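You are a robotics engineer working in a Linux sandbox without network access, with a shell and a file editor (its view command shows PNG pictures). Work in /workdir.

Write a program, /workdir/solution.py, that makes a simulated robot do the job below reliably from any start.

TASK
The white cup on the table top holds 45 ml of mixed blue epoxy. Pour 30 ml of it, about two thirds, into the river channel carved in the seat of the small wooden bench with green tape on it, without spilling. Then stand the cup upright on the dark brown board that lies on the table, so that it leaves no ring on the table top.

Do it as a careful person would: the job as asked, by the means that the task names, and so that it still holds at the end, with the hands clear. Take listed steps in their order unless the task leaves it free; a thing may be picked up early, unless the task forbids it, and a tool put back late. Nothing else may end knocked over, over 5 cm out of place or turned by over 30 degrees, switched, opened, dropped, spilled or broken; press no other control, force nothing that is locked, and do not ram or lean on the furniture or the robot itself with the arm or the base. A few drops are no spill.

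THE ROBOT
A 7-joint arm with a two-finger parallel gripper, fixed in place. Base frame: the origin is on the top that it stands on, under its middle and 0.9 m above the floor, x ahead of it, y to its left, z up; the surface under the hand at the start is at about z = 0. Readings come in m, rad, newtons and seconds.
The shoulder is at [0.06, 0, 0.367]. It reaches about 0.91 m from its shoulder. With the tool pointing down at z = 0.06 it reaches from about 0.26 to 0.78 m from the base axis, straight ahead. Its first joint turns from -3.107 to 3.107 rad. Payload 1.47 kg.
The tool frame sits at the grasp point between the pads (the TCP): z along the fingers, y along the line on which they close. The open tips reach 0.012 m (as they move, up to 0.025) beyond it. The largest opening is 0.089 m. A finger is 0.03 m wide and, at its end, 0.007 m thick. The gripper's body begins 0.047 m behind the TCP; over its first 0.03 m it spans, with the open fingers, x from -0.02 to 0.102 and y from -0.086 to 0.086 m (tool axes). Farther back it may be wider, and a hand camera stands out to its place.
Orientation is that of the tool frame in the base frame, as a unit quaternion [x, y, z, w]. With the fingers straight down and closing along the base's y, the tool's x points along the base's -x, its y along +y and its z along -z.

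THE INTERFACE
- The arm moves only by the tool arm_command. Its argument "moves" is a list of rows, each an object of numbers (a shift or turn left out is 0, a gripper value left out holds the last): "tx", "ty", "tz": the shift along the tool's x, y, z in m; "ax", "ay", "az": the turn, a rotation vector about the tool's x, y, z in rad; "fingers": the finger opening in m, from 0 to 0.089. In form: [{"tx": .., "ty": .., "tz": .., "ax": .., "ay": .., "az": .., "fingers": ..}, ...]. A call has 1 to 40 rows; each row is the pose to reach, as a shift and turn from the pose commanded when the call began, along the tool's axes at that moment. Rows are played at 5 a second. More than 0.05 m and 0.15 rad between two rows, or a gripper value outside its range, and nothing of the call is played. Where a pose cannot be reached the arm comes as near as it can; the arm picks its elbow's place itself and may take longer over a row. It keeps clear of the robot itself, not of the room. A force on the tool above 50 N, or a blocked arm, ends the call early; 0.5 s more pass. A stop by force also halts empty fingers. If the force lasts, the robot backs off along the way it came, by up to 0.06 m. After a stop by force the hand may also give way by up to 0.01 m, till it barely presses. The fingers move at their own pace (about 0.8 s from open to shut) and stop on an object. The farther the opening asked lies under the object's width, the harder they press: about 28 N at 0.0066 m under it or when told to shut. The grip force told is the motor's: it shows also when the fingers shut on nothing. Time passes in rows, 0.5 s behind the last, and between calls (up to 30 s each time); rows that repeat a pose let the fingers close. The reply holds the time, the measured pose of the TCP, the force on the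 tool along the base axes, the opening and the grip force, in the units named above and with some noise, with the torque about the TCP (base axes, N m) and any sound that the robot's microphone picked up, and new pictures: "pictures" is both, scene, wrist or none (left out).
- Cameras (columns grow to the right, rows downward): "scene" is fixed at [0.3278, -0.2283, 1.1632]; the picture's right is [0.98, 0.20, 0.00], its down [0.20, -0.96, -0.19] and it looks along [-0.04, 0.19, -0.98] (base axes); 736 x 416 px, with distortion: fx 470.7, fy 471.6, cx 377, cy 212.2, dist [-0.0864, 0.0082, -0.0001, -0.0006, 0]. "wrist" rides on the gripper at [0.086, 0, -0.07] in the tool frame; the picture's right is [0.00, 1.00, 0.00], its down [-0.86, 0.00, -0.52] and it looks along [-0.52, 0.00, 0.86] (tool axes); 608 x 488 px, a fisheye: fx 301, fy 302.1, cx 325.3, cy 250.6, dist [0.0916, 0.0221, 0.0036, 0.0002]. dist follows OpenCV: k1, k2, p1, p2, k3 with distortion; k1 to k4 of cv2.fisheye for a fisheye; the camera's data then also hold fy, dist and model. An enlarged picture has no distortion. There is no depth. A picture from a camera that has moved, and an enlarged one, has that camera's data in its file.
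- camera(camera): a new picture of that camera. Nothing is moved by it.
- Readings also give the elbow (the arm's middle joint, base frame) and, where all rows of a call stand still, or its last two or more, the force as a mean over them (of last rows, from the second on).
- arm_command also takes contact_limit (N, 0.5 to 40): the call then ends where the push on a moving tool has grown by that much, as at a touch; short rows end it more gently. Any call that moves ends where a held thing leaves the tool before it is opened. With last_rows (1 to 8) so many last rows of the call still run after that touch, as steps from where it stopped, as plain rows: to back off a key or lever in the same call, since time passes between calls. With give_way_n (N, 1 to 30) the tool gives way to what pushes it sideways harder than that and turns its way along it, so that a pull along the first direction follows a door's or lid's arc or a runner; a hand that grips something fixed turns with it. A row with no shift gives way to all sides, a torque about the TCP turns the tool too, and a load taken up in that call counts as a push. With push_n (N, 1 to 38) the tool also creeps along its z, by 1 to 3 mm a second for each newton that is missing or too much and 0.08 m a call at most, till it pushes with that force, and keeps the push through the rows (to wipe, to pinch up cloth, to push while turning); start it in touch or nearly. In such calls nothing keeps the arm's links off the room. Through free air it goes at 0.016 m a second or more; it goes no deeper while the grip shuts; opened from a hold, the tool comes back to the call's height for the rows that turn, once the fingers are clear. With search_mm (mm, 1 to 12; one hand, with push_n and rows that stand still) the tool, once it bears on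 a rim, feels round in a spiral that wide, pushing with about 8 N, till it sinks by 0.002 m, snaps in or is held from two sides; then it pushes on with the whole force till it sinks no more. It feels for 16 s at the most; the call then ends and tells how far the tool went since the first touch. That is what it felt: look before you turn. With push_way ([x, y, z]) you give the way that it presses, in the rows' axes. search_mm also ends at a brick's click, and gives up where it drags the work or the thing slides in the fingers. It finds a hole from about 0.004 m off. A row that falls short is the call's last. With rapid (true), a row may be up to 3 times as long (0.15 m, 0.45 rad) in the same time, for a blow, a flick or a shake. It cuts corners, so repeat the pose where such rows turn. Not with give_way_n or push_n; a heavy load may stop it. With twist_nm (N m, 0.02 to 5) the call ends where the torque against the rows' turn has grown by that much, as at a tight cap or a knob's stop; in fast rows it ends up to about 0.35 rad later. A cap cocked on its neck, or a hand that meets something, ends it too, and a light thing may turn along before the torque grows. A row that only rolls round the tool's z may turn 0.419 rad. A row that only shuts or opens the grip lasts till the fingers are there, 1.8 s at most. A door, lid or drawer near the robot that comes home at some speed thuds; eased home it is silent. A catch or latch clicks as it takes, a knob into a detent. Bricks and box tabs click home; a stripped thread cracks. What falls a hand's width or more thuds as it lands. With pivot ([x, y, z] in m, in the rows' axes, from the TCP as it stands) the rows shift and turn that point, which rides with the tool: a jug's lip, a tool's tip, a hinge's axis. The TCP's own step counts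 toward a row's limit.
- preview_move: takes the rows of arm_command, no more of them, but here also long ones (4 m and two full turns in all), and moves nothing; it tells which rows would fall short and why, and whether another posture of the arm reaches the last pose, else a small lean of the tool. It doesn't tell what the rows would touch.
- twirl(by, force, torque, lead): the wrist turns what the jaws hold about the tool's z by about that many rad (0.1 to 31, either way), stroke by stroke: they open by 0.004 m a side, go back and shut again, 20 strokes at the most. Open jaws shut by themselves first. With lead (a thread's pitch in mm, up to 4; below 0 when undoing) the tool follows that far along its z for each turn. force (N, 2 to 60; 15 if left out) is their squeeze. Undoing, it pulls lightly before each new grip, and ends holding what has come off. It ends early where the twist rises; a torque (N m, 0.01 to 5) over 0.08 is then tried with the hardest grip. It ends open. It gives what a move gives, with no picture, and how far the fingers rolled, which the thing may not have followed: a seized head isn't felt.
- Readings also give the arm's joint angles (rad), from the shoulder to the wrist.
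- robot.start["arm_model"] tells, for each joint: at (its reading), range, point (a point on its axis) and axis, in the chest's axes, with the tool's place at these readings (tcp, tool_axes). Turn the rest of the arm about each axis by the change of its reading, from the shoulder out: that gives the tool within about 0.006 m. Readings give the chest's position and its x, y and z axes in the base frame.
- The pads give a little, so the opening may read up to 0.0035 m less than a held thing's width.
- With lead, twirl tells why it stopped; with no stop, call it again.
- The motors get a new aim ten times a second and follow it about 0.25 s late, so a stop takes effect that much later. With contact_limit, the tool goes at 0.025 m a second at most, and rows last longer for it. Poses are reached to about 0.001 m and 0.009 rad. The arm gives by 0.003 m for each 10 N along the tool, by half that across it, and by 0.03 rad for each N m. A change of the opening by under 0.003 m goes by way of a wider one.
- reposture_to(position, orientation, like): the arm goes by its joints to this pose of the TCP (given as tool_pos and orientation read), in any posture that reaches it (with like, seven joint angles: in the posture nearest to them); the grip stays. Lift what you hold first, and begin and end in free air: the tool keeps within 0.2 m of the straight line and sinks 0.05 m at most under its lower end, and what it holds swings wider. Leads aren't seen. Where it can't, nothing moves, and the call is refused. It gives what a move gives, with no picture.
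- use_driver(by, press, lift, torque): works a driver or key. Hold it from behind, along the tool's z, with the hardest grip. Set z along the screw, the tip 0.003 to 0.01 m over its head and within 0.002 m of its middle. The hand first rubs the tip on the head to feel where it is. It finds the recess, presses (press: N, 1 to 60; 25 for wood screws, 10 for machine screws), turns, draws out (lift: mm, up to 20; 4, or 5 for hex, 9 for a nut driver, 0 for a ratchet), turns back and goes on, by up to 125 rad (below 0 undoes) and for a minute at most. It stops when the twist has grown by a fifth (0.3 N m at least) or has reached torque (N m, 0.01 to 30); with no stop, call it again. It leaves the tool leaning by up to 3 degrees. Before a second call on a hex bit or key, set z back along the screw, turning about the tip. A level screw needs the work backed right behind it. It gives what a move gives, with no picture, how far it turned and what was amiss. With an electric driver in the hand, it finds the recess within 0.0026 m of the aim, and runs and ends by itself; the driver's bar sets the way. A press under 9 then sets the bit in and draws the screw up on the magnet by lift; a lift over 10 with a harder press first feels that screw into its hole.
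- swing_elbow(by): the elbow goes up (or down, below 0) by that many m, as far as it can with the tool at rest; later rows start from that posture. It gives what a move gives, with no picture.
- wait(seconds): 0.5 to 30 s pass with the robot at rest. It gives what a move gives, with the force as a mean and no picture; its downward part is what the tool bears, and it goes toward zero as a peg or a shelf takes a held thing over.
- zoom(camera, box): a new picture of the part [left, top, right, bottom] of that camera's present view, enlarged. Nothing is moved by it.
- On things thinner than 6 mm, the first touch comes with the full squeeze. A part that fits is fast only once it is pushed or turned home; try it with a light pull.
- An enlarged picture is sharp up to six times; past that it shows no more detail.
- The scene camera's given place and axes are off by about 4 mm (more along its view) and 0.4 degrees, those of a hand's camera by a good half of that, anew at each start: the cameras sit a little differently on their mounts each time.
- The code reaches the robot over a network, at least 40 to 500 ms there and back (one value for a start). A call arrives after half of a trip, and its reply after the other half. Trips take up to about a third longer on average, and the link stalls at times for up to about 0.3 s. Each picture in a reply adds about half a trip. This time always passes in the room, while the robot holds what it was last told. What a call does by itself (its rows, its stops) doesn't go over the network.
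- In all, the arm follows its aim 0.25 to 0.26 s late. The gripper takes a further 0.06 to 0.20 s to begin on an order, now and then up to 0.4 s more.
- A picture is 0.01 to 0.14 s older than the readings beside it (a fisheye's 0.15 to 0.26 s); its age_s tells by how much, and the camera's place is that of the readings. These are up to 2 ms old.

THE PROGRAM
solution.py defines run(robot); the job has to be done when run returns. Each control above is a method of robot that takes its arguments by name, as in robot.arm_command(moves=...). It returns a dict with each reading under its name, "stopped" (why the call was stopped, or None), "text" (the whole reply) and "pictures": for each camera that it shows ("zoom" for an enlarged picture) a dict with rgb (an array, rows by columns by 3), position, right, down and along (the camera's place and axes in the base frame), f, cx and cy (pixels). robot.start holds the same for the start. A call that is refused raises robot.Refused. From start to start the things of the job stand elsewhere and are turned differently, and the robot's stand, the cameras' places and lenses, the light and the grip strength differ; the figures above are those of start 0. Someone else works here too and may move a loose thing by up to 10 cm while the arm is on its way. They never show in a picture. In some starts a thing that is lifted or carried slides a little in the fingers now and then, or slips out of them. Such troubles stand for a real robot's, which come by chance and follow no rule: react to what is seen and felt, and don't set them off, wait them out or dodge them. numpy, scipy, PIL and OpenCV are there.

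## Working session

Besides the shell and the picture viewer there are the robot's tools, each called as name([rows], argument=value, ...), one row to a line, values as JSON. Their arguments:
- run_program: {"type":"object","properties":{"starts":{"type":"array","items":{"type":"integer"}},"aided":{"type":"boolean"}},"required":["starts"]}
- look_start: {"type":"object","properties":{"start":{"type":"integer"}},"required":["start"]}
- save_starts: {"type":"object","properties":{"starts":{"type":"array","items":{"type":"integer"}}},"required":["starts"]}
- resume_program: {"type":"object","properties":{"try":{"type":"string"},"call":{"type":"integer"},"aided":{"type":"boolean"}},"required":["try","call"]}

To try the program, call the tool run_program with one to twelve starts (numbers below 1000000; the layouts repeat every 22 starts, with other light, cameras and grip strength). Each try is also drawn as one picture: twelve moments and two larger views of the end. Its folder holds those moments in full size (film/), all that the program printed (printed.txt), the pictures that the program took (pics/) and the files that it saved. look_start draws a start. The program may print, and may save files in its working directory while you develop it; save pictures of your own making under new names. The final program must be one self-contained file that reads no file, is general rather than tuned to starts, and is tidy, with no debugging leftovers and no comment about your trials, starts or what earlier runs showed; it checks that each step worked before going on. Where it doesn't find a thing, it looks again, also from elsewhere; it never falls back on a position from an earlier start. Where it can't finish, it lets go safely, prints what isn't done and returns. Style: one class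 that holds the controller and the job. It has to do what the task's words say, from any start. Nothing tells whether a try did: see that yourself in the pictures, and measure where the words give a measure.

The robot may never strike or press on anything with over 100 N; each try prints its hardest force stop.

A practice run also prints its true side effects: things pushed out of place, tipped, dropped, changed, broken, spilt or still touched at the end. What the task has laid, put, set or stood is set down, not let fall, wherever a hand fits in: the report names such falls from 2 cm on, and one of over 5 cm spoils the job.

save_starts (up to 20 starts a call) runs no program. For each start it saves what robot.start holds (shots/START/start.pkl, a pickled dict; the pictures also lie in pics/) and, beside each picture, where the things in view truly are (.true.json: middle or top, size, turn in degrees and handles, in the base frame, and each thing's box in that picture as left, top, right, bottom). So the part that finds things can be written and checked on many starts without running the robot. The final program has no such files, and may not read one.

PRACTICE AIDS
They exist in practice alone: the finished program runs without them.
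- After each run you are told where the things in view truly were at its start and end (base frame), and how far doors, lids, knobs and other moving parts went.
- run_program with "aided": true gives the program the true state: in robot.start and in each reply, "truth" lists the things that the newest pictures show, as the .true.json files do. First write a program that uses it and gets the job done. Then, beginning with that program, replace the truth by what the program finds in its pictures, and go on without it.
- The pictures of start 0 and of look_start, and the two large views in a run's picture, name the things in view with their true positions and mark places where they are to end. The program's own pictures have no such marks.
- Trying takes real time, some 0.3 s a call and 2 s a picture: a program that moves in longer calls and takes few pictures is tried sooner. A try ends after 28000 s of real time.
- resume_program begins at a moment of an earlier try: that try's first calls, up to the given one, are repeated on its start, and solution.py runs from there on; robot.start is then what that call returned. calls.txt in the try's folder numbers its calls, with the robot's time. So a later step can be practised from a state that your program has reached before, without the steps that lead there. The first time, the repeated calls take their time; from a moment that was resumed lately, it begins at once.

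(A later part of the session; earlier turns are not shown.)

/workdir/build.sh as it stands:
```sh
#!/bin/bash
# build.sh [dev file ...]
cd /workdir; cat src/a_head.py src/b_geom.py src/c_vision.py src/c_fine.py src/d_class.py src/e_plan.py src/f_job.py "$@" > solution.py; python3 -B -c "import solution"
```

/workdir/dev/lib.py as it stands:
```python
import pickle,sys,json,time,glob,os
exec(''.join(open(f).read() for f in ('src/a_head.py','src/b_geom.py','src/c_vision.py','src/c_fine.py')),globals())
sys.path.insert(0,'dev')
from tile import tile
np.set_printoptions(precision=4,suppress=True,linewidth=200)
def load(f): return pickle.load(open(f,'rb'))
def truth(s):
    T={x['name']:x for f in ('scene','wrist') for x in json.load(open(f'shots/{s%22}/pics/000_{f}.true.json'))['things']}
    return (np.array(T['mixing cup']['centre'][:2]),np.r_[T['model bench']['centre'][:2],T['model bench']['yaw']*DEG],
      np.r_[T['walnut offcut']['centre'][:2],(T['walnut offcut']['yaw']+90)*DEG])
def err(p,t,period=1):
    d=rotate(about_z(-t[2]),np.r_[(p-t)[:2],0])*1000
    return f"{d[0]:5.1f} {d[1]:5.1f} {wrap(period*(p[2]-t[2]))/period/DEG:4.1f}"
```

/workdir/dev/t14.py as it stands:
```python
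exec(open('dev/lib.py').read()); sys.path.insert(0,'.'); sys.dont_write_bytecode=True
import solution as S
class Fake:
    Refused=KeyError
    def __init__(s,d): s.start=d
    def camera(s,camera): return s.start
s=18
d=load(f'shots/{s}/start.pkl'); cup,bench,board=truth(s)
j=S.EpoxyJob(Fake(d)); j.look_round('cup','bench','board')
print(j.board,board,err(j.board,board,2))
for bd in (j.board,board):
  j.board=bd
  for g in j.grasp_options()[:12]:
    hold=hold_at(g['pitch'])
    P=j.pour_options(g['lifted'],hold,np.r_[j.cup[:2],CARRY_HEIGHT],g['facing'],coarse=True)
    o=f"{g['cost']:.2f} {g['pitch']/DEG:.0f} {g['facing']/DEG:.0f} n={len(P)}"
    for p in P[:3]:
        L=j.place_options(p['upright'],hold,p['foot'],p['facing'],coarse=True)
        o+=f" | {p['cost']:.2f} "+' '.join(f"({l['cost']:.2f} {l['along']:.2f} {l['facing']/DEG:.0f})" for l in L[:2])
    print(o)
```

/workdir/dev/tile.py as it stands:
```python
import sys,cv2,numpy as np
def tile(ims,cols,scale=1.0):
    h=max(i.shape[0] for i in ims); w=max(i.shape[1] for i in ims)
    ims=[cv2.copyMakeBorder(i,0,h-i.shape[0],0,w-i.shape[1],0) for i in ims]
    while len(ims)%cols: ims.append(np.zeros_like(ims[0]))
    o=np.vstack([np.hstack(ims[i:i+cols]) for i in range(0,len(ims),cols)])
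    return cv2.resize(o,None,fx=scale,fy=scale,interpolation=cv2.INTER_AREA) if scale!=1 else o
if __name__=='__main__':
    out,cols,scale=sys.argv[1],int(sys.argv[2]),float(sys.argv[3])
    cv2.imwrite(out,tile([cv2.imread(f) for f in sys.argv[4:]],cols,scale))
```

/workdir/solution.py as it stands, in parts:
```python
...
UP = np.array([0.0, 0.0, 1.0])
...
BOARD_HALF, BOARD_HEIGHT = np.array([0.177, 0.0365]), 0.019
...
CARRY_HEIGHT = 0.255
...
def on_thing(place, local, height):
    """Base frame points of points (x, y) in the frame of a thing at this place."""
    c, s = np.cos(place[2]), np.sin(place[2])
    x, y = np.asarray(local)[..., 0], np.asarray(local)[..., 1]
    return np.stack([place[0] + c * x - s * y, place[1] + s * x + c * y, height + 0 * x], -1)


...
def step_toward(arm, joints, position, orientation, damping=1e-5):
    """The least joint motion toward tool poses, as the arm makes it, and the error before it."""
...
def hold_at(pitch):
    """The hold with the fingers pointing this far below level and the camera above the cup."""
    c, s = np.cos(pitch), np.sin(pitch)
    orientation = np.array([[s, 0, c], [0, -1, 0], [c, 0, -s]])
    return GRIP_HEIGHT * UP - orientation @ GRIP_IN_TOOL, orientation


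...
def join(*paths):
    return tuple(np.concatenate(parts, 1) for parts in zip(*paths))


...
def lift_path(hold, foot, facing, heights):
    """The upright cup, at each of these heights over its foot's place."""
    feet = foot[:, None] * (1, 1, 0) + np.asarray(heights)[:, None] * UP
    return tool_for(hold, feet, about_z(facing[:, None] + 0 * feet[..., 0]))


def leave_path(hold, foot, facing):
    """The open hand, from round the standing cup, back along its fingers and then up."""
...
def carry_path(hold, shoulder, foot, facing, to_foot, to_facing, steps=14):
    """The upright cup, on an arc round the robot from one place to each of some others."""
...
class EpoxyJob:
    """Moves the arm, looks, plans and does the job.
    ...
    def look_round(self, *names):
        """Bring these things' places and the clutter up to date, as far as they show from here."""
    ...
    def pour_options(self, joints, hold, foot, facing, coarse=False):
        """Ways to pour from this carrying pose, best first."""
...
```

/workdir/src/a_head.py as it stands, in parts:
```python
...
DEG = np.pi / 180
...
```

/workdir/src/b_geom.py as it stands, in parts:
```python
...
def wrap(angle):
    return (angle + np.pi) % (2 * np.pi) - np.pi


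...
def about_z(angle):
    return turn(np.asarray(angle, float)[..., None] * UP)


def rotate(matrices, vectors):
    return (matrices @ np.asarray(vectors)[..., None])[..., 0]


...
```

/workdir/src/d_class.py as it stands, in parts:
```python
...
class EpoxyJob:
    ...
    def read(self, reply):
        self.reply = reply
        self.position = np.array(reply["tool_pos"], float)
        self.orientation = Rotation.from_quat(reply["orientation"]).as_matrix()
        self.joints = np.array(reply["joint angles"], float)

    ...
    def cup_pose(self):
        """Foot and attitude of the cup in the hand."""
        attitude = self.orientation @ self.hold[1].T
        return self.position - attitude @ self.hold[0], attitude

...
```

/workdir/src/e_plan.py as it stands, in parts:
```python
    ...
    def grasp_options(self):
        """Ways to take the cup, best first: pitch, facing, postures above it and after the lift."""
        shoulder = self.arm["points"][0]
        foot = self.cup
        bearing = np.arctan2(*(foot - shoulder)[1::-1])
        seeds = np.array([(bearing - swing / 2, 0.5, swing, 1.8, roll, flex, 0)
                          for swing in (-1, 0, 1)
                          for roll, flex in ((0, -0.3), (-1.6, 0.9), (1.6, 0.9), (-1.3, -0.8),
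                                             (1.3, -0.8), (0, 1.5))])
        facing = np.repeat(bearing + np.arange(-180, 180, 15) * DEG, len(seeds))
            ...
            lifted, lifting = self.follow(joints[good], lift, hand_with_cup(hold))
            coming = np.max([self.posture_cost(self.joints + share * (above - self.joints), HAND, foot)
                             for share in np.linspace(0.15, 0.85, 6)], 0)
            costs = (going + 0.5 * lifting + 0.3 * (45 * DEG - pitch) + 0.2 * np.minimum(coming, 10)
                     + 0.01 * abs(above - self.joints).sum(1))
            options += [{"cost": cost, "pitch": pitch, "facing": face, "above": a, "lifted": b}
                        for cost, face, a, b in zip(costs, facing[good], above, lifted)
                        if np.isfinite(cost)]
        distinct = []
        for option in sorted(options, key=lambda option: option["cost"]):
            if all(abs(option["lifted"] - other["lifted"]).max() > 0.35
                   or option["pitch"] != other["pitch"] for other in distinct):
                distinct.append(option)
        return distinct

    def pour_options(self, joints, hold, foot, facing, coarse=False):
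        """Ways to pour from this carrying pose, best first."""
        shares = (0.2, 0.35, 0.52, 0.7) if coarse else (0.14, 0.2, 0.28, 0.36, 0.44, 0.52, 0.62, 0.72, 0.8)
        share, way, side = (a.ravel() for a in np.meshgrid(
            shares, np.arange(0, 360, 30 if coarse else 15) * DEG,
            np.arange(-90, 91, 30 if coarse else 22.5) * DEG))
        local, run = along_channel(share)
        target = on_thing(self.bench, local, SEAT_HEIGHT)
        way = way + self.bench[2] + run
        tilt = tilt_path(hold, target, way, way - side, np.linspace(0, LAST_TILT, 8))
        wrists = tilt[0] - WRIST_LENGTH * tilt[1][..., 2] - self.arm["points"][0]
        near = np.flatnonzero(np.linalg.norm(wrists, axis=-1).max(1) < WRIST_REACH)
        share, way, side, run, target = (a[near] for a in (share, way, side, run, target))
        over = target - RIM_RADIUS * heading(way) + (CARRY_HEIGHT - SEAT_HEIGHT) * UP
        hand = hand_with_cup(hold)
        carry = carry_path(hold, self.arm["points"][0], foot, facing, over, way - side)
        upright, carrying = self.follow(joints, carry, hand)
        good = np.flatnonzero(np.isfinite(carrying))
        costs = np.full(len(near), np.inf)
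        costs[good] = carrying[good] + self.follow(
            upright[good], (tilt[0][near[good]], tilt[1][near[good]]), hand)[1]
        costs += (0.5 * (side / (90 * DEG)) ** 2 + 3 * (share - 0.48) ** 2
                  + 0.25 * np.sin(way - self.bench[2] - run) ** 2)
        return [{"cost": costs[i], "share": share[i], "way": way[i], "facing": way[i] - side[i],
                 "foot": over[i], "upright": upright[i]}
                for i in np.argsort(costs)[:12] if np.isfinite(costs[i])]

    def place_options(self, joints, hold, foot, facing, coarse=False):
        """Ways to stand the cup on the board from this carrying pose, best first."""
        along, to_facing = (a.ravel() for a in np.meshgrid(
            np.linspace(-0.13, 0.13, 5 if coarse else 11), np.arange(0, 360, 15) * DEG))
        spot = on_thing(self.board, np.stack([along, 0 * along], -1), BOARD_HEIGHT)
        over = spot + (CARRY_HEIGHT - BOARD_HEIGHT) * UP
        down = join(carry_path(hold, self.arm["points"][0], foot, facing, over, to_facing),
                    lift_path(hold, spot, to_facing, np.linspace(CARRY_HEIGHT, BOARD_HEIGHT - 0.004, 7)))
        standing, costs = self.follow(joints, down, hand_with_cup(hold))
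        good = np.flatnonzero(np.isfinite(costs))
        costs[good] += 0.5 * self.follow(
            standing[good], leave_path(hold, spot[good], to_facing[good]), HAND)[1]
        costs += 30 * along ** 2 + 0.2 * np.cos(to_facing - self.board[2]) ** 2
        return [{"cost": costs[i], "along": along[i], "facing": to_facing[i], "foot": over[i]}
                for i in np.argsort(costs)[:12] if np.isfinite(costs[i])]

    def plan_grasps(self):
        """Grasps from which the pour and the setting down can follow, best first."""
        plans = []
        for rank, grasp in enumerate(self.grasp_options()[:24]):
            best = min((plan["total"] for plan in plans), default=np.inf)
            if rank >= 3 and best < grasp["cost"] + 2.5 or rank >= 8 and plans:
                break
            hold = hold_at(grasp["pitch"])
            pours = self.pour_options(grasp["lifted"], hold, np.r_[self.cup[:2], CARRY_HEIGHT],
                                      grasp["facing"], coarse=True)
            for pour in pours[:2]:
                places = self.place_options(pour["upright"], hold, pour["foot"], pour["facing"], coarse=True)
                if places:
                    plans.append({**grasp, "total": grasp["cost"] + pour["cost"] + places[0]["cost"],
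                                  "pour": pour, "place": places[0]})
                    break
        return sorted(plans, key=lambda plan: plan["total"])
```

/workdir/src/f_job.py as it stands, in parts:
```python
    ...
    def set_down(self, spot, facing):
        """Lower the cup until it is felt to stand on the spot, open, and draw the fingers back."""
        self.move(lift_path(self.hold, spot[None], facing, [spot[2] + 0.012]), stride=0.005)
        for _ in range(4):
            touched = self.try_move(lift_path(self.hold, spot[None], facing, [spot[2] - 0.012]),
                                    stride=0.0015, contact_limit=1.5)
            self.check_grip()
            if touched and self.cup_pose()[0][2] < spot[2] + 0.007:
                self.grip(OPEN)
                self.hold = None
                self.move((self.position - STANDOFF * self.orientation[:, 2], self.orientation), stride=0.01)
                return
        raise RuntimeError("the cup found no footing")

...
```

View /workdir/out/b.png

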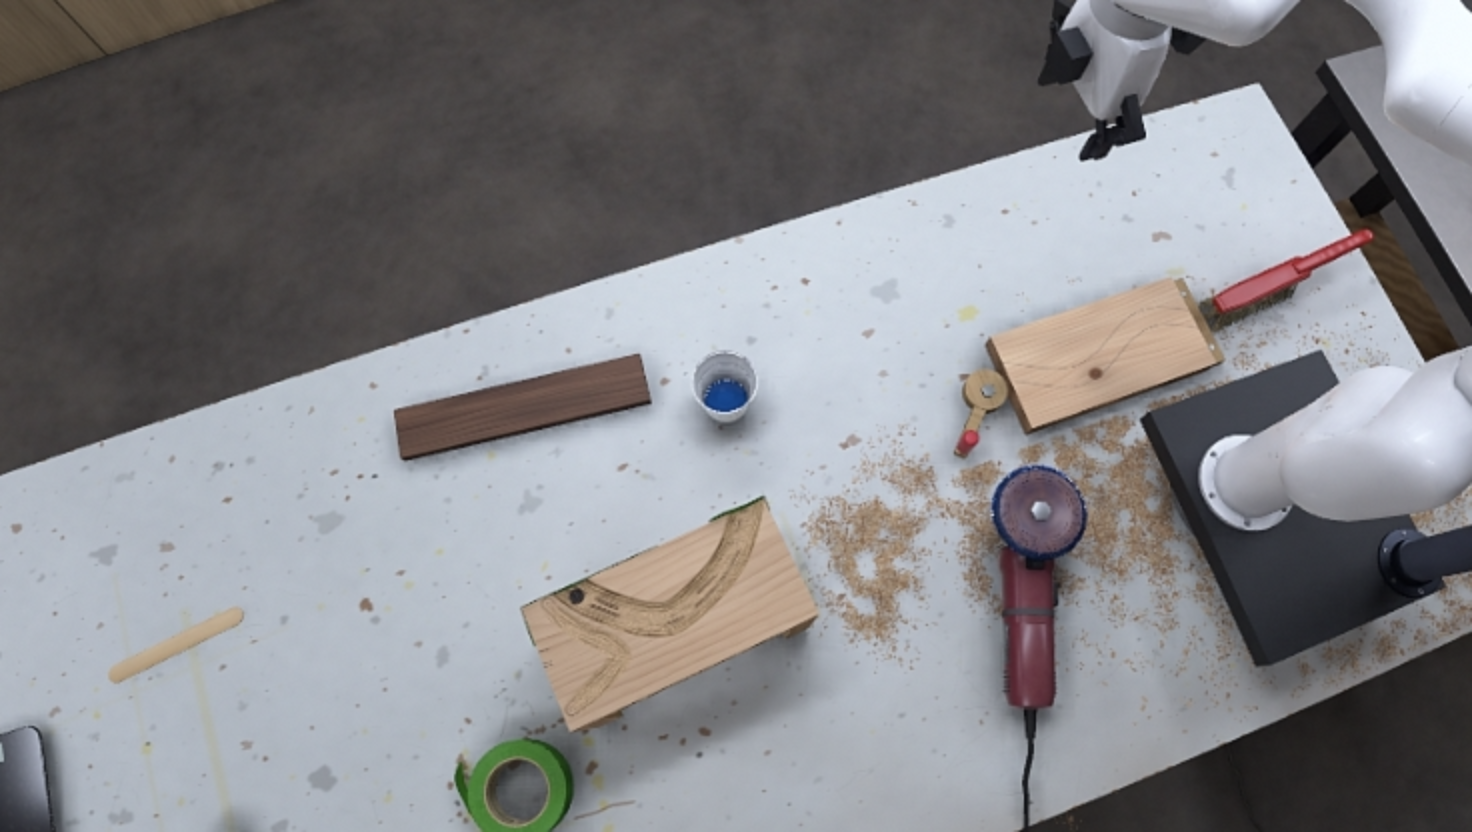

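```bash
cd /workdir && python3 - <<'EOF'
import re
p='src/e_plan.py'; s=open(p).read()
old=s[s.index("        distinct = []\n"):s.index("    def pour_options")]
new='''        distinct = []
        for option in sorted(options, key=lambda option: option["cost"]):
            peers = [other for other in distinct if other["pitch"] == option["pitch"]]
            if all(abs(option["lifted"] - other["lifted"]).max() > 0.35 for other in peers):
                distinct.append({**option, "rank": len(peers)})
        return sorted(distinct, key=lambda option: option["rank"])

'''
s=s.replace(old,new)
s=s.replace('"""Ways to take the cup, best first: pitch, facing, postures above it and after the lift."""','"""Ways to take the cup, the best for each pitch first, with the postures that they need."""')
s=s.replace('''        for rank, grasp in enumerate(self.grasp_options()[:24]):
            best = min((plan["total"] for plan in plans), default=np.inf)
            if rank >= 3 and best < grasp["cost"] + 2.5 or rank >= 8 and plans:
                break
''','''        for grasp in self.grasp_options()[:30]:
            best = min((plan["total"] for plan in plans), default=np.inf)
            if grasp["rank"] >= 2 and best < 2.5 or grasp["rank"] >= 4 and plans:
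                break
''')
s=s.replace("np.arange(-90, 91, 30 if coarse else 22.5) * DEG))","np.linspace(-66, 66, 5 if coarse else 7) * DEG))")
open(p,'w').write(s)
EOF
./build.sh; python3 dev/t13.py 2>&1 | tail -22
```

```text
 1 2.6s cup  5.3   1.3   2.8  0.2 |   0.8  -0.4  0.0 7.0s n=6 tot 2.31 | grasp 1.05 pitch 28 rel -150 [ 1.4  0.9 -1.4  1.8  0.1  2.   2.2] | pour 0.76 sh 0.52 side 0 | place 0.50 -0.07
 2 3.2s cup  3.4  -0.1  -8.3  0.5 |  -3.6   6.6 -0.0 5.4s n=6 tot 1.34 | grasp 0.33 pitch 45 rel 90 [-1.5  0.6  0.8  1.6  0.4  1.3 -1.9] | pour 0.87 sh 0.52 side 33 | place 0.14 0.00
 3 3.4s cup  6.0  -0.9   2.0  0.3 |  -1.4   1.0 -0.2 7.6s n=6 tot 1.14 | grasp 0.28 pitch 45 rel -165 [-1.2 -0.9  1.4  2.1  0.3  1.9  2.3] | pour 0.77 sh 0.52 side 0 | place 0.09 0.00
 4 3.4s cup  3.4   5.2  -4.4  0.5 |   6.1  -4.3 -0.6 4.4s n=6 tot 2.09 | grasp 0.29 pitch 45 rel -75 [ 0.3  0.5 -0.1  1.6 -0.8  1.2  1.9] | pour 1.35 sh 0.35 side -66 | place 0.45 0.07
 5 3.0s cup  3.4  -9.0   0.1  0.1 |  -7.8   0.3  0.3 5.2s n=6 tot 1.27 | grasp 0.31 pitch 45 rel 75 [-0.9  0.5  0.   1.5  0.8  1.3 -1.9] | pour 0.85 sh 0.35 side 0 | place 0.11 0.00
 6 3.5s cup  6.0  -1.4  -1.4  0.5 |  -1.0   1.5  1.0 5.8s n=5 tot 1.56 | grasp 0.33 pitch 37 rel 120 [-1.1  0.7  1.1  1.7  0.1  1.6 -2.1] | pour 0.88 sh 0.35 side 0 | place 0.36 0.00
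 7 3.1s cup  5.4  -7.4   4.6  0.2 |   1.5   7.8  0.3 7.2s n=6 tot 1.34 | grasp 0.34 pitch 45 rel -105 [ 1.8  0.  -0.6  2.2 -0.6  1.6  2.4] | pour 0.83 sh 0.52 side 0 | place 0.17 0.00
 8 3.1s cup  5.8   2.4  -2.1 -0.2 |  -1.8   4.0  0.0 4.7s n=6 tot 1.51 | grasp 0.32 pitch 45 rel 90 [-0.4  0.7 -0.4  1.2  1.   1.6 -2.1] | pour 1.02 sh 0.7 side 33 | place 0.17 0.00
 9 3.6s cup 14.4   9.8  -2.9  0.0 |  10.5   7.6 -0.2 5.6s n=6 tot 1.59 | grasp 0.52 pitch 45 rel -15 [-1.8  1.2  1.9  2.4 -1.9  1.3  1.4] | pour 0.94 sh 0.52 side -33 | place 0.13 0.00
10 3.7s cup  4.3  -0.1  -1.5  0.0 |  -0.3   1.1 -0.2 8.3s n=6 tot 1.37 | grasp 0.38 pitch 28 rel -90 [ 1.4  1.1 -1.4  1.7 -0.   1.2  1.7] | pour 0.76 sh 0.52 side 0 | place 0.23 0.00
11 3.9s cup  7.9   1.2   5.5  0.5 |  -0.3   7.8 -0.5 6.1s n=6 tot 1.41 | grasp 0.34 pitch 45 rel 45 [-1.4  1.3  1.4  1.2 -0.8  0.8 -0.6] | pour 0.79 sh 0.52 side 0 | place 0.27 0.00
12 3.6s cup  1.0   2.5   4.7 -0.5 |  -1.3   0.3 -0.5 6.0s n=6 tot 1.62 | grasp 0.33 pitch 45 rel -105 [-0.9  0.5  0.1  1.5 -0.7  1.7  2.3] | pour 1.17 sh 0.35 side -66 | place 0.12 0.00
13 3.5s cup  3.6   2.2   4.6  0.2 |  -3.2  -1.6  0.3 7.8s n=6 tot 1.32 | grasp 0.37 pitch 37 rel 150 [-1.1  0.3  1.4  2.1  0.1  1.8 -2.7] | pour 0.77 sh 0.52 side 0 | place 0.19 0.00
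14 3.4s cup 18.8  -0.7  -1.2  0.7 |  -1.3   0.4 -0.2 7.3s n=6 tot 1.20 | grasp 0.29 pitch 45 rel -105 [-1.4 -0.7  1.7  2.  -0.1  1.4  1.9] | pour 0.77 sh 0.52 side 0 | place 0.14 0.00
15 3.8s cup  2.5   5.5  -1.9 -0.1 |   0.3   0.8  0.6 5.9s n=6 tot 1.73 | grasp 0.39 pitch 37 rel 120 [-1.6  0.9  1.2  1.5 -0.   1.7 -2. ] | pour 1.15 sh 0.52 side 66 | place 0.20 0.00
16 5.8s cup  3.6  -0.7   2.7  0.6 |   0.5   2.5  0.2 6.8s n=6 tot 1.40 | grasp 0.32 pitch 45 rel -165 [ 0.   0.9  1.5  1.7 -0.6  2.1 -2.7] | pour 0.76 sh 0.52 side 0 | place 0.32 0.00
17 3.9s cup  7.4  -3.5   1.3  0.7 |  -1.4  -4.9  0.0 7.7s n=6 tot 1.51 | grasp 0.47 pitch 37 rel -45 [-0.7  0.9  2.1  2.6 -1.6  1.6  2.1] | pour 0.74 sh 0.52 side 0 | place 0.31 0.00
Traceback (most recent call last):
  File "/workdir/dev/t13.py", line 13, in <module>
    t=time.time(); P=j.plan_grasps(); t=time.time()-t; p=P[0]; b=np.arctan2(j.cup[1],j.cup[0]-.06)
                                                         ~^^^
IndexError: list index out of range
```

```bash
cd /workdir && cat dev/x5.py | head -120; ls runs/009_start5 runs/010_start9; cat runs/010_start9/printed.txt | head -30
```

```text
    def snap(self, name, zoom=True):
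        r = self.robot.camera(camera='wrist')
        out = {'pictures': dict(r['pictures']), 'pos': self.position, 'R': self.orientation, 'q': self.joints, 'truth': r.get('truth'), 'hold': self.hold, 'keys': list(r)}
        if zoom and self.hold is not None:
            att = self.orientation @ self.hold[1].T; foot = self.position - att @ self.hold[0]
            v = dict(r['pictures']['wrist']); v['position'] = np.array(v['position'])
            box = box_round(v, foot + ring(0.05, CUP_HEIGHT) @ att.T)
            out['pictures'].update(self.robot.zoom(camera='wrist', box=box)['pictures'])
        import pickle
        pickle.dump(out, open(name + '.pkl', 'wb'))
        s = ''
        if self.hold is not None:
            att = self.orientation @ self.hold[1].T; foot = self.position - att @ self.hold[0]
            s = f'model centre {np.round(foot + att[:, 2] * .047, 4)} tilt {np.degrees(np.arccos(att[2, 2])):.2f}'
        print(name, self.reply['time_s'], self.reply['finger_gap'], self.reply['grip_force'], self.reply.get('mean force'), s,
              [(t['centre'], t['tilt'], t['foot_top_z']) for t in r['truth'] if 'cup' in t['name']], [l for l in self.reply['text'].split('\n') if 'heard' in l])

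    def work(self):
        T = {t['name']: t for t in self.robot.start['truth']}
        self.cup = np.array(T['mixing cup']['centre'][:2])
        self.bench = np.r_[T['model bench']['centre'][:2], T['model bench']['yaw'] * DEG]
        self.board = np.r_[T['walnut offcut']['centre'][:2], (T['walnut offcut']['yaw'] + 90) * DEG]
        plan = self.plan_grasps()[0]
        hold = hold_at(plan['pitch']); foot = np.r_[self.cup, 0.]; facing = np.array([plan['facing']])
        leave = leave_path(hold, foot[None], facing)
        self.read(self.robot.reposture_to(position=leave[0][0, -1].tolist(), orientation=Rotation.from_matrix(leave[1][0, -1]).as_quat().tolist(), like=plan['above'].tolist()))
        self.move(leave[0][0, :1:-1], leave[1][0, :1:-1])
        self.move(leave[0][0, 0], leave[1][0, 0], stride=0.012)
        self.move(leave[0][0, 0], leave[1][0, 0], stride=0.012)
        for g in (0.074, 0.072, 0.071, 0.070, 0.069, 0.068, 0.067, 0.066, 0.065, 0.063, 0.061):
            self.grip(g); t = self.reply['text']; f = [self.reply['grip_force']]
            for _ in range(3):
                self.pause(0.5); t += self.reply['text']; f.append(self.reply['grip_force'])
            print(g, self.reply['finger_gap'], np.round(np.mean(f), 1), self.reply['mean force'][2], 'crack' in t)
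            if 'crack' in t: break
            self.grip(0.086)
        self.grip(OPEN)
        self.move(leave[0][0, 1:], leave[1][0, 1:])


def run(robot):
    EpoxyJob(robot).work()
runs/009_start5:
a20.pkl
a35.pkl
a45.pkl
a55.pkl
a62.pkl
above.pkl
at.pkl
b0.pkl
b45.pkl
b55.pkl
b62.pkl
back.pkl
c0.pkl
c45.pkl
c55.pkl
c62.pkl
c66.pkl
calls.txt
down.pkl
end.pkl
film
film.png
grip.pkl
lift.pkl
low1.pkl
low2.pkl
open.pkl
over.pkl
overboard.pkl
p66.pkl
p66w.pkl
p68.pkl
p68w.pkl
p70.pkl
p70w.pkl
p71.5.pkl
p71.5w.pkl
p73.2.pkl
p73.2w.pkl
pics
printed.txt
solution.py
standoff.pkl
up2.pkl

runs/010_start9:
above.pkl
at.pkl
back.pkl
calls.txt
down.pkl
end.pkl
film
film.png
grip.pkl
lift.pkl
low1.pkl
low2.pkl
open.pkl
over.pkl
overboard.pkl
p0a.pkl
p0b.pkl
p0c.pkl
p1a.pkl
p1b.pkl
p1c.pkl
p2a.pkl
p2b.pkl
p2c.pkl
p3a.pkl
p3b.pkl
p3c.pkl
p4a.pkl
p4b.pkl
p4c.pkl
p5a.pkl
p5b.pkl
p5c.pkl
pics
printed.txt
s0.pkl
s1.pkl
s1w.pkl
s2.pkl
s2w.pkl
s3.pkl
s3w.pkl
s4.pkl
s4w.pkl
s5.pkl
s5w.pkl
s6.pkl
s6w.pkl
solution.py
standoff.pkl
up2.pkl
{'cost': np.float64(0.10981077919378643), 'pitch': 0.7853981633974483, 'facing': np.float64(1.2502250171346465), 'above': array([-0.44923471,  0.464636  , -0.39324213,  1.49286122,  0.83615832,
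        1.67400329, -2.20368409]), 'lifted': array([-0.35088817,  0.41742266, -0.36708595,  1.65763331,  0.85813776,
        1.51815981, -2.20633918]), 'total': np.float64(1.0198229446045577), 'pour': {'cost': np.float64(0.8551039206391956), 'share': np.float64(0.52), 'way': np.float64(1.5901798180188103), 'facing': np.float64(1.0665810424205113), 'foot': array([ 0.76578522, -0.08807861,  0.255     ]), 'upright': array([-0.21497171,  0.78881975, -0.26780017,  1.11601251,  1.01391776,
        1.32759382, -1.76876688])}, 'place': {'cost': np.float64(0.05490824477157558), 'along': np.float64(0.0), 'facing': np.float64(0.2617993877991494), 'foot': array([ 0.622, -0.474,  0.255])}}
[-0.475  0.464 -0.36   1.489  0.824  1.669 -2.199]
above 9.7 0.089 0.0 None  [([0.569, -0.169, 0.047], 0, [0.0, 0.095])] []
None
standoff 12.2 0.089 0.0 None  [([0.569, -0.169, 0.047], 0, [0.0, 0.095])] []
None
None
solution.py:727: RuntimeWarning: invalid value encountered in arccos
  s = f'model centre {np.round(foot + att[:, 2] * .047, 4)} tilt {np.degrees(np.arccos(att[2, 2])):.2f}'
at 16.2 0.089 0.0 None model centre [ 0.569 -0.169  0.047] tilt nan [([0.569, -0.169, 0.047], 0, [0.0, 0.095])] []
EMPTY [0.0, 0.0, -0.04]
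EMPTY [0.01, 0.01, -0.03]
EMPTY [0.04, -0.01, 0.06]
EMPTY [0.01, 0.02, -0.02]
EMPTY [0.01, -0.02, -0.03]
EMPTY [-0.06, -0.03, -0.03]
grip 201.5 0.0753 7.1 [-0.12, -0.11, 0.87] model centre [ 0.5687 -0.1687  0.048 ] tilt 0.11 [([0.569, -0.168, 0.047], 0, [0.0, 0.095])] []
None
up2 204.1 0.0753 4.7 None model centre [ 0.5699 -0.1689  0.0652] tilt 0.37 [([0.57, -0.168, 0.065], 1, [0.017, 0.112])] []
None
lift 209.7 0.0753 5.0 [0.2, 0.05, -0.57] model centre [ 0.5681 -0.1699  0.3019] tilt nan [([0.568, -0.169, 0.301], 0, [0.254, 0.349])] []
{'cost': np.float64(0.8381332866334652), 'share': np.float64(0.62), 'way': np.float64(1.3170838358982637), 'facing': np.float64(0.9243847541995396), 'foot': array([ 0.75910135, -0.11261642,  0.255     ]), 'upright': array([-0.22430769,  0.69083969, -0.25003518,  1.28176002,  1.02025778,
        1.19153211, -1.73967929])}
None
over 213.8 0.0753 4.8 None model centre [ 0.7612 -0.114   0.3026] tilt 0.43 [([0.761, -0.113, 0.302], 0, [0.254, 0.349])] []
s0 217.6 0.0753 4.9 [0.14, -0.1, -0.53] model centre [ 0.7609 -0.1142  0.3029] tilt 0.43 [([0.761, -0.113, 0.302], 0, [0.255, 0.35])] []
WEIGH -0.565 [-0.57, -0.56, -0.53, -0.55, -0.58, -0.57, -0.58, -0.59, -0.54, -0.58]
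```

```bash
cd /workdir && python3 dev/t14.py; python3 - <<'EOF'
import pickle
d=pickle.load(open('/workdir/shots/18/start.pkl','rb'))
print(d['arm_model']['range'], d['chest position'])
EOF
```

```text
[ 0.9333 -0.4475  3.0502] [ 0.922  -0.441   3.0543] -11.8   5.5 -0.2
0.32 45 29 n=12 | 0.95  | 1.01  | 1.05 
0.35 37 44 n=12 | 0.97  | 1.01  | 1.05 
0.38 28 29 n=10 | 0.95  | 1.00  | 1.04 
0.32 45 44 n=12 | 0.97  | 1.01  | 1.06 
0.35 37 44 n=12 | 0.96  | 1.00  | 1.04 
0.38 28 29 n=12 | 0.95  | 1.00  | 1.04 
0.32 45 29 n=12 | 0.95  | 1.01  | 1.06 
0.35 37 29 n=12 | 0.95  | 1.00  | 1.05 
0.39 28 14 n=12 | 0.93  | 0.93  | 0.99 
0.32 45 44 n=12 | 0.96  | 1.00  | 1.05 
0.35 37 29 n=12 | 0.95  | 1.00  | 1.05 
0.40 28 14 n=12 | 0.94  | 1.01  | 1.05 
0.32 45 29 n=12 | 0.95 (1.02 0.13 345) (1.03 0.13 330) | 1.01 (1.03 0.13 345) (1.04 0.13 330) | 1.05 (1.04 0.13 345) (1.06 0.13 330)
0.35 37 44 n=12 | 0.97 (0.95 0.13 345) | 1.01 (0.94 0.13 345) (1.17 0.13 330) | 1.05 (0.96 0.13 345) (1.17 0.13 330)
0.38 28 29 n=10 | 0.95  | 1.00  | 1.04 
0.32 45 44 n=12 | 0.97 (0.96 0.13 345) (0.96 0.13 330) | 1.01 (0.95 0.13 345) (0.96 0.13 330) | 1.06 (0.97 0.13 345) (0.97 0.13 330)
0.35 37 44 n=12 | 0.96 (0.92 0.13 345) (0.93 0.13 330) | 1.00 (0.91 0.13 330) (0.93 0.13 345) | 1.04 (0.92 0.13 330) (0.94 0.13 345)
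0.38 28 29 n=12 | 0.95  | 1.00 (1.19 0.13 0) | 1.04 (1.20 0.13 0)
0.32 45 29 n=12 | 0.95 (0.95 0.13 330) (0.95 0.13 345) | 1.01 (0.95 0.13 345) (0.95 0.13 330) | 1.06 (0.96 0.13 345) (0.97 0.13 330)
0.35 37 29 n=12 | 0.95 (1.06 0.13 345) | 1.00 (1.06 0.13 345) | 1.05 (1.07 0.13 345)
0.39 28 14 n=12 | 0.93 (1.15 0.13 345) | 0.93 (1.14 0.13 345) | 0.99 (1.14 0.13 345)
0.32 45 44 n=12 | 0.96 (0.88 0.13 330) (0.90 0.13 345) | 1.00 (0.88 0.13 330) (0.90 0.13 345) | 1.05 (0.89 0.13 330) (0.92 0.13 345)
0.35 37 29 n=12 | 0.95 (0.95 0.13 345) | 1.00 (0.95 0.13 345) (1.17 0.13 330) | 1.05 (0.96 0.13 345) (1.17 0.13 330)
0.40 28 14 n=12 | 0.94 (1.01 0.13 345) (1.17 0.13 0) | 1.01 (1.01 0.13 345) (1.15 0.13 0) | 1.05 (1.03 0.13 345) (1.16 0.13 0)
[[-3.05433, 3.05433], [-2.02458, 2.05949], [-3.05433, 3.05433], [-0.05236, 3.15905], [-3.05433, 3.05433], [-1.65806, 3.10669], [-3.05433, 3.05433]] [-0.0001, -0.0001, 0.3671]
```

```bash
cd /workdir && cat > dev/t14.py <<'EOF'
exec(open('dev/lib.py').read()); sys.path.insert(0,'.'); sys.dont_write_bytecode=True
import solution as S
class Fake:
    Refused=KeyError
    def __init__(s,d): s.start=d
    def camera(s,camera): return s.start
s=18
d=load(f'shots/{s}/start.pkl'); cup,bench,board=truth(s)
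j=S.EpoxyJob(Fake(d)); j.look_round('cup','bench','board')
print(j.board,board,err(j.board,board,2))
G=j.grasp_options()
for bd in (j.board,board):
  j.board=bd
  for g in G[:3]:
    hold=hold_at(g['pitch'])
    p=j.pour_options(g['lifted'],hold,np.r_[j.cup[:2],CARRY_HEIGHT],g['facing'],coarse=True)[0]
    spot=on_thing(j.board,np.array([[0.13,0]]),BOARD_HEIGHT); tf=np.array([335*DEG]); over=spot+(CARRY_HEIGHT - BOARD_HEIGHT) * UP
    path=join(carry_path(hold,j.arm['points'][0],p['foot'],p['facing'],over,tf),lift_path(hold,spot,tf,np.linspace(CARRY_HEIGHT, BOARD_HEIGHT - 0.004, 7)))
    path=join(path,leave_path(hold,spot,tf))
    q=p['upright'][None]; o=[]
    for k in range(path[0].shape[1]):
        for _ in range(3):
            m,e=step_toward(j.arm,q,path[0][:,k],path[1][:,k]); q=q+m
        o.append((round(q[0,3]-.4,2),round(e[0]*1000,1)))
    print(g['pitch']/DEG,np.linalg.norm(spot[0,:2]-(.06,0)),[(float(a),float(b)) for a,b in o[11:]])
EOF
python3 dev/t14.py
```

```text
[ 0.9333 -0.4475  3.0502] [ 0.922  -0.441   3.0543] -11.8   5.5 -0.2
45.0 0.8620270354650094 [(0.74, 0.0), (0.65, 0.0), (0.53, 0.0), (0.53, 0.0), (0.57, 0.0), (0.57, 0.0), (0.55, 0.0), (0.5, 0.0), (0.42, 0.1), (0.27, 0.3), (0.29, 0.0), (0.65, 8.1), (0.88, 0.3), (0.93, 0.0), (0.96, 0.0), (0.97, 0.0), (0.95, 0.0), (0.92, 0.0)]
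37.0 0.8620270354650094 [(0.86, 0.0), (0.78, 0.0), (0.69, 0.0), (0.69, 0.0), (0.7, 0.0), (0.68, 0.0), (0.64, 0.0), (0.58, 0.0), (0.48, 0.1), (0.32, 0.4), (0.34, 0.0), (0.69, 7.4), (0.94, 0.5), (0.99, 0.1), (1.03, 0.1), (1.05, 0.1), (1.06, 0.0), (1.05, 0.0)]
28.0 0.8620270354650094 [(0.79, 0.0), (0.72, 0.0), (0.65, 0.0), (0.65, 0.0), (0.6, 0.1), (0.53, 0.0), (0.42, 0.1), (0.3, 0.2), (0.16, 0.6), (-0.06, 5.2), (-0.02, 0.0), (0.9, 375.5), (0.8, 0.3), (0.84, 0.1), (0.86, 0.1), (0.86, 0.2), (0.84, 1.1), (0.77, 30.0)]
45.0 0.8492140877306684 [(0.82, 0.0), (0.75, 0.0), (0.66, 0.0), (0.66, 0.0), (0.69, 0.0), (0.69, 0.0), (0.67, 0.0), (0.63, 0.0), (0.56, 0.0), (0.45, 0.1), (0.46, 0.0), (0.75, 1.2), (0.96, 0.1), (1.01, 0.0), (1.04, 0.0), (1.05, 0.0), (1.03, 0.0), (1.0, 0.0)]
37.0 0.8492140877306684 [(0.93, 0.0), (0.87, 0.0), (0.79, 0.0), (0.79, 0.0), (0.8, 0.0), (0.78, 0.0), (0.74, 0.0), (0.69, 0.0), (0.6, 0.1), (0.48, 0.2), (0.49, 0.0), (0.8, 1.7), (1.03, 0.3), (1.08, 0.1), (1.11, 0.1), (1.13, 0.1), (1.13, 0.1), (1.12, 0.0)]
28.0 0.8492140877306684 [(0.84, 0.0), (0.78, 0.0), (0.72, 0.0), (0.72, 0.0), (0.66, 0.1), (0.57, 0.0), (0.46, 0.0), (0.36, 0.1), (0.26, 0.2), (0.11, 0.8), (0.13, 0.0), (0.58, 40.6), (0.87, 1.5), (0.9, 0.0), (0.9, 0.1), (0.88, 0.1), (0.84, 0.3), (0.74, 0.3)]
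```

```bash
cd /workdir && sed -i 's/            for _ in range(3):\n                motion/XX/' src/e_plan.py && python3 - <<'EOF'
p='/workdir/src/e_plan.py'; s=open(p).read()
s=s.replace("for _ in range(3):\n                motion","for _ in range(4):\n                motion")
s=s.replace("np.linspace(-0.13, 0.13, 5 if coarse else 11)","np.linspace(-0.14, 0.14, 5 if coarse else 15)")
open(p,'w').write(s)
EOF
./build.sh; python3 dev/t13.py 18 4 20 12 2>&1 | tail -22
cat > dev/h1.py <<'EOF'


# ---- development hooks
import pickle, time, traceback


class Spy:
    def __init__(self, robot):
        self.robot, self.start, self.Refused, self.truth, self.n, self.t = robot, robot.start, robot.Refused, {}, 0, 0
        self.note(robot.start)

    def note(self, r):
        for t in r.get('truth') or []:
            self.truth[t['name']] = t
        self.t = r.get('time_s', self.t)
        for l in r.get('text', '').split('\n'):
            if 'heard' in l: print('   !!', self.n, l)
        if r.get('stopped'): print('   !! stopped', self.n, r['stopped'])

    def __getattr__(self, name):
        def call(**k):
            self.n += 1
            r = getattr(self.robot, name)(**k)
            self.note(r)
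            return r
        return call


def _err(j):
    T = j.robot.truth; o = ''
    def e(p, t, per):
        d = rotate(about_z(-t[2]), np.r_[(p - t)[:2], 0]) * 1000
        return f"{d[0]:.1f} {d[1]:.1f} {wrap(per * (p[2] - t[2])) / per / DEG:.1f}"
    if 'mixing cup' in T:
        t = T['mixing cup']
        if j.hold is not None:
            f, a = j.cup_pose(); o += f" held {np.round((f + a[:, 2] * .047 - t['centre']) * 1000, 1)} tilt {np.degrees(np.arccos(min(a[2, 2], 1))):.1f}/{t['tilt']}"
        elif j.cup is not None:
            o += f" cup {np.round((j.cup + UP * .047 - t['centre']) * 1000, 1)}"
    if 'model bench' in T and j.bench is not None:
        t = T['model bench']; o += ' bench ' + e(j.bench, np.r_[t['centre'][:2], t['yaw'] * DEG], 1)
    if 'walnut offcut' in T and j.board is not None:
        t = T['walnut offcut']; o += ' board ' + e(j.board, np.r_[t['centre'][:2], (t['yaw'] + 90) * DEG], 2)
    return o


class Dev(EpoxyJob):
    def say(self, what):
        print(f"[{self.robot.n:3d} {self.robot.t:6.1f}] {what} | gap {self.reply['finger_gap']} f {self.reply['grip_force']} |{_err(self)}", flush=True)

    def look(self, camera, box=None):
        v = super().look(camera, box)
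        pickle.dump({'view': {k: x for k, x in v.items() if k not in ('log', 'clear')}, 'pos': self.position, 'R': self.orientation, 'q': self.joints,
                     'hold': self.hold, 'bench': self.bench, 'board': self.board, 'cup': self.cup, 'volume': self.volume, 'truth': dict(self.robot.truth), 'camera': camera, 'box': box},
                    open(f'v{self.robot.n:03d}.pkl', 'wb'))
        return v

    def look_round(self, *n):
        super().look_round(*n); self.say(f'look_round {n} lost {self.lost} off {np.round(np.array(self.camera_offsets) * 1000, 1)}')

    def go_above_cup(self):
        p = super().go_above_cup()
        self.say(f"above total {p['total']:.2f} cost {p['cost']:.2f} pitch {p['pitch'] / DEG:.0f} facing {p['facing'] / DEG:.0f} dq {np.round(self.joints - p['above'], 2)}"); return p

    def centre_cup(self):
        old = self.cup; self.cup = c = super().centre_cup(); self.say('centre_cup'); self.cup = old; return c

    def gauge_cup(self):
        r = super().gauge_cup()
        self.say(f"gauge {r[0]:.2f} bias {self.volume_bias:.2f} hold {np.round(self.hold[0] * 1000, 1)} up {np.round(self.hold[1][2], 3)}"); return r

    def go_over_bench(self):
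        o = super().go_over_bench()
        self.say(f"over cost {o['cost']:.2f} share {o['share']} side {(o['way'] - o['facing']) / DEG:.0f} dq {np.round(self.joints - o['upright'], 2)}"); return o

    def take_aim(self):
        r = super().take_aim(); self.say(f'aim {r}'); return r

    def tilt(self, option, start, end, swing):
        super().tilt(option, start, end, swing)
        if swing < 0.01: self.say(f'tilt {end / DEG:.1f}')

    def set_down(self, spot, facing):
        self.say(f'set_down {np.round(spot, 4)}'); super().set_down(spot, facing); self.say('down')

    def recover(self):
        print('   at', [f'{f.name}:{f.lineno}' for f in traceback.extract_tb(__import__('sys').exc_info()[2])]); super().recover(); self.say('recovered')


def run(robot):
    j = Dev(Spy(robot)); j.run(); j.say('end')
EOF
./build.sh dev/h1.py
```

```text
18 3.1s cup 13.4   8.2  -5.2 -0.2 | -11.8   5.5 -0.2 5.2s n=6 tot 2.34 | grasp 0.35 pitch 37 rel 75 [-1.4  1.1  1.1  1.1  0.   1.2 -1.5] | pour 0.96 sh 0.35 side 33 | place 1.03 0.14
 4 2.6s cup  3.4   5.2  -4.4  0.5 |   6.1  -4.3 -0.6 4.1s n=6 tot 2.09 | grasp 0.29 pitch 45 rel -75 [ 0.3  0.5 -0.1  1.6 -0.8  1.2  1.9] | pour 1.35 sh 0.35 side -66 | place 0.46 0.07
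20 3.2s cup  2.4   2.1   0.8  0.8 |  -0.7  -2.2  0.4 3.7s n=6 tot 1.88 | grasp 0.44 pitch 37 rel 15 [ 0.3  1.2 -1.2  1.2  1.9  0.8 -1.2] | pour 1.30 sh 0.2 side 66 | place 0.14 0.00
12 3.4s cup  1.0   2.5   4.7 -0.5 |  -1.3   0.3 -0.5 5.6s n=6 tot 1.62 | grasp 0.33 pitch 45 rel -105 [-0.9  0.5  0.1  1.5 -0.7  1.7  2.3] | pour 1.17 sh 0.35 side -66 | place 0.12 0.00
```

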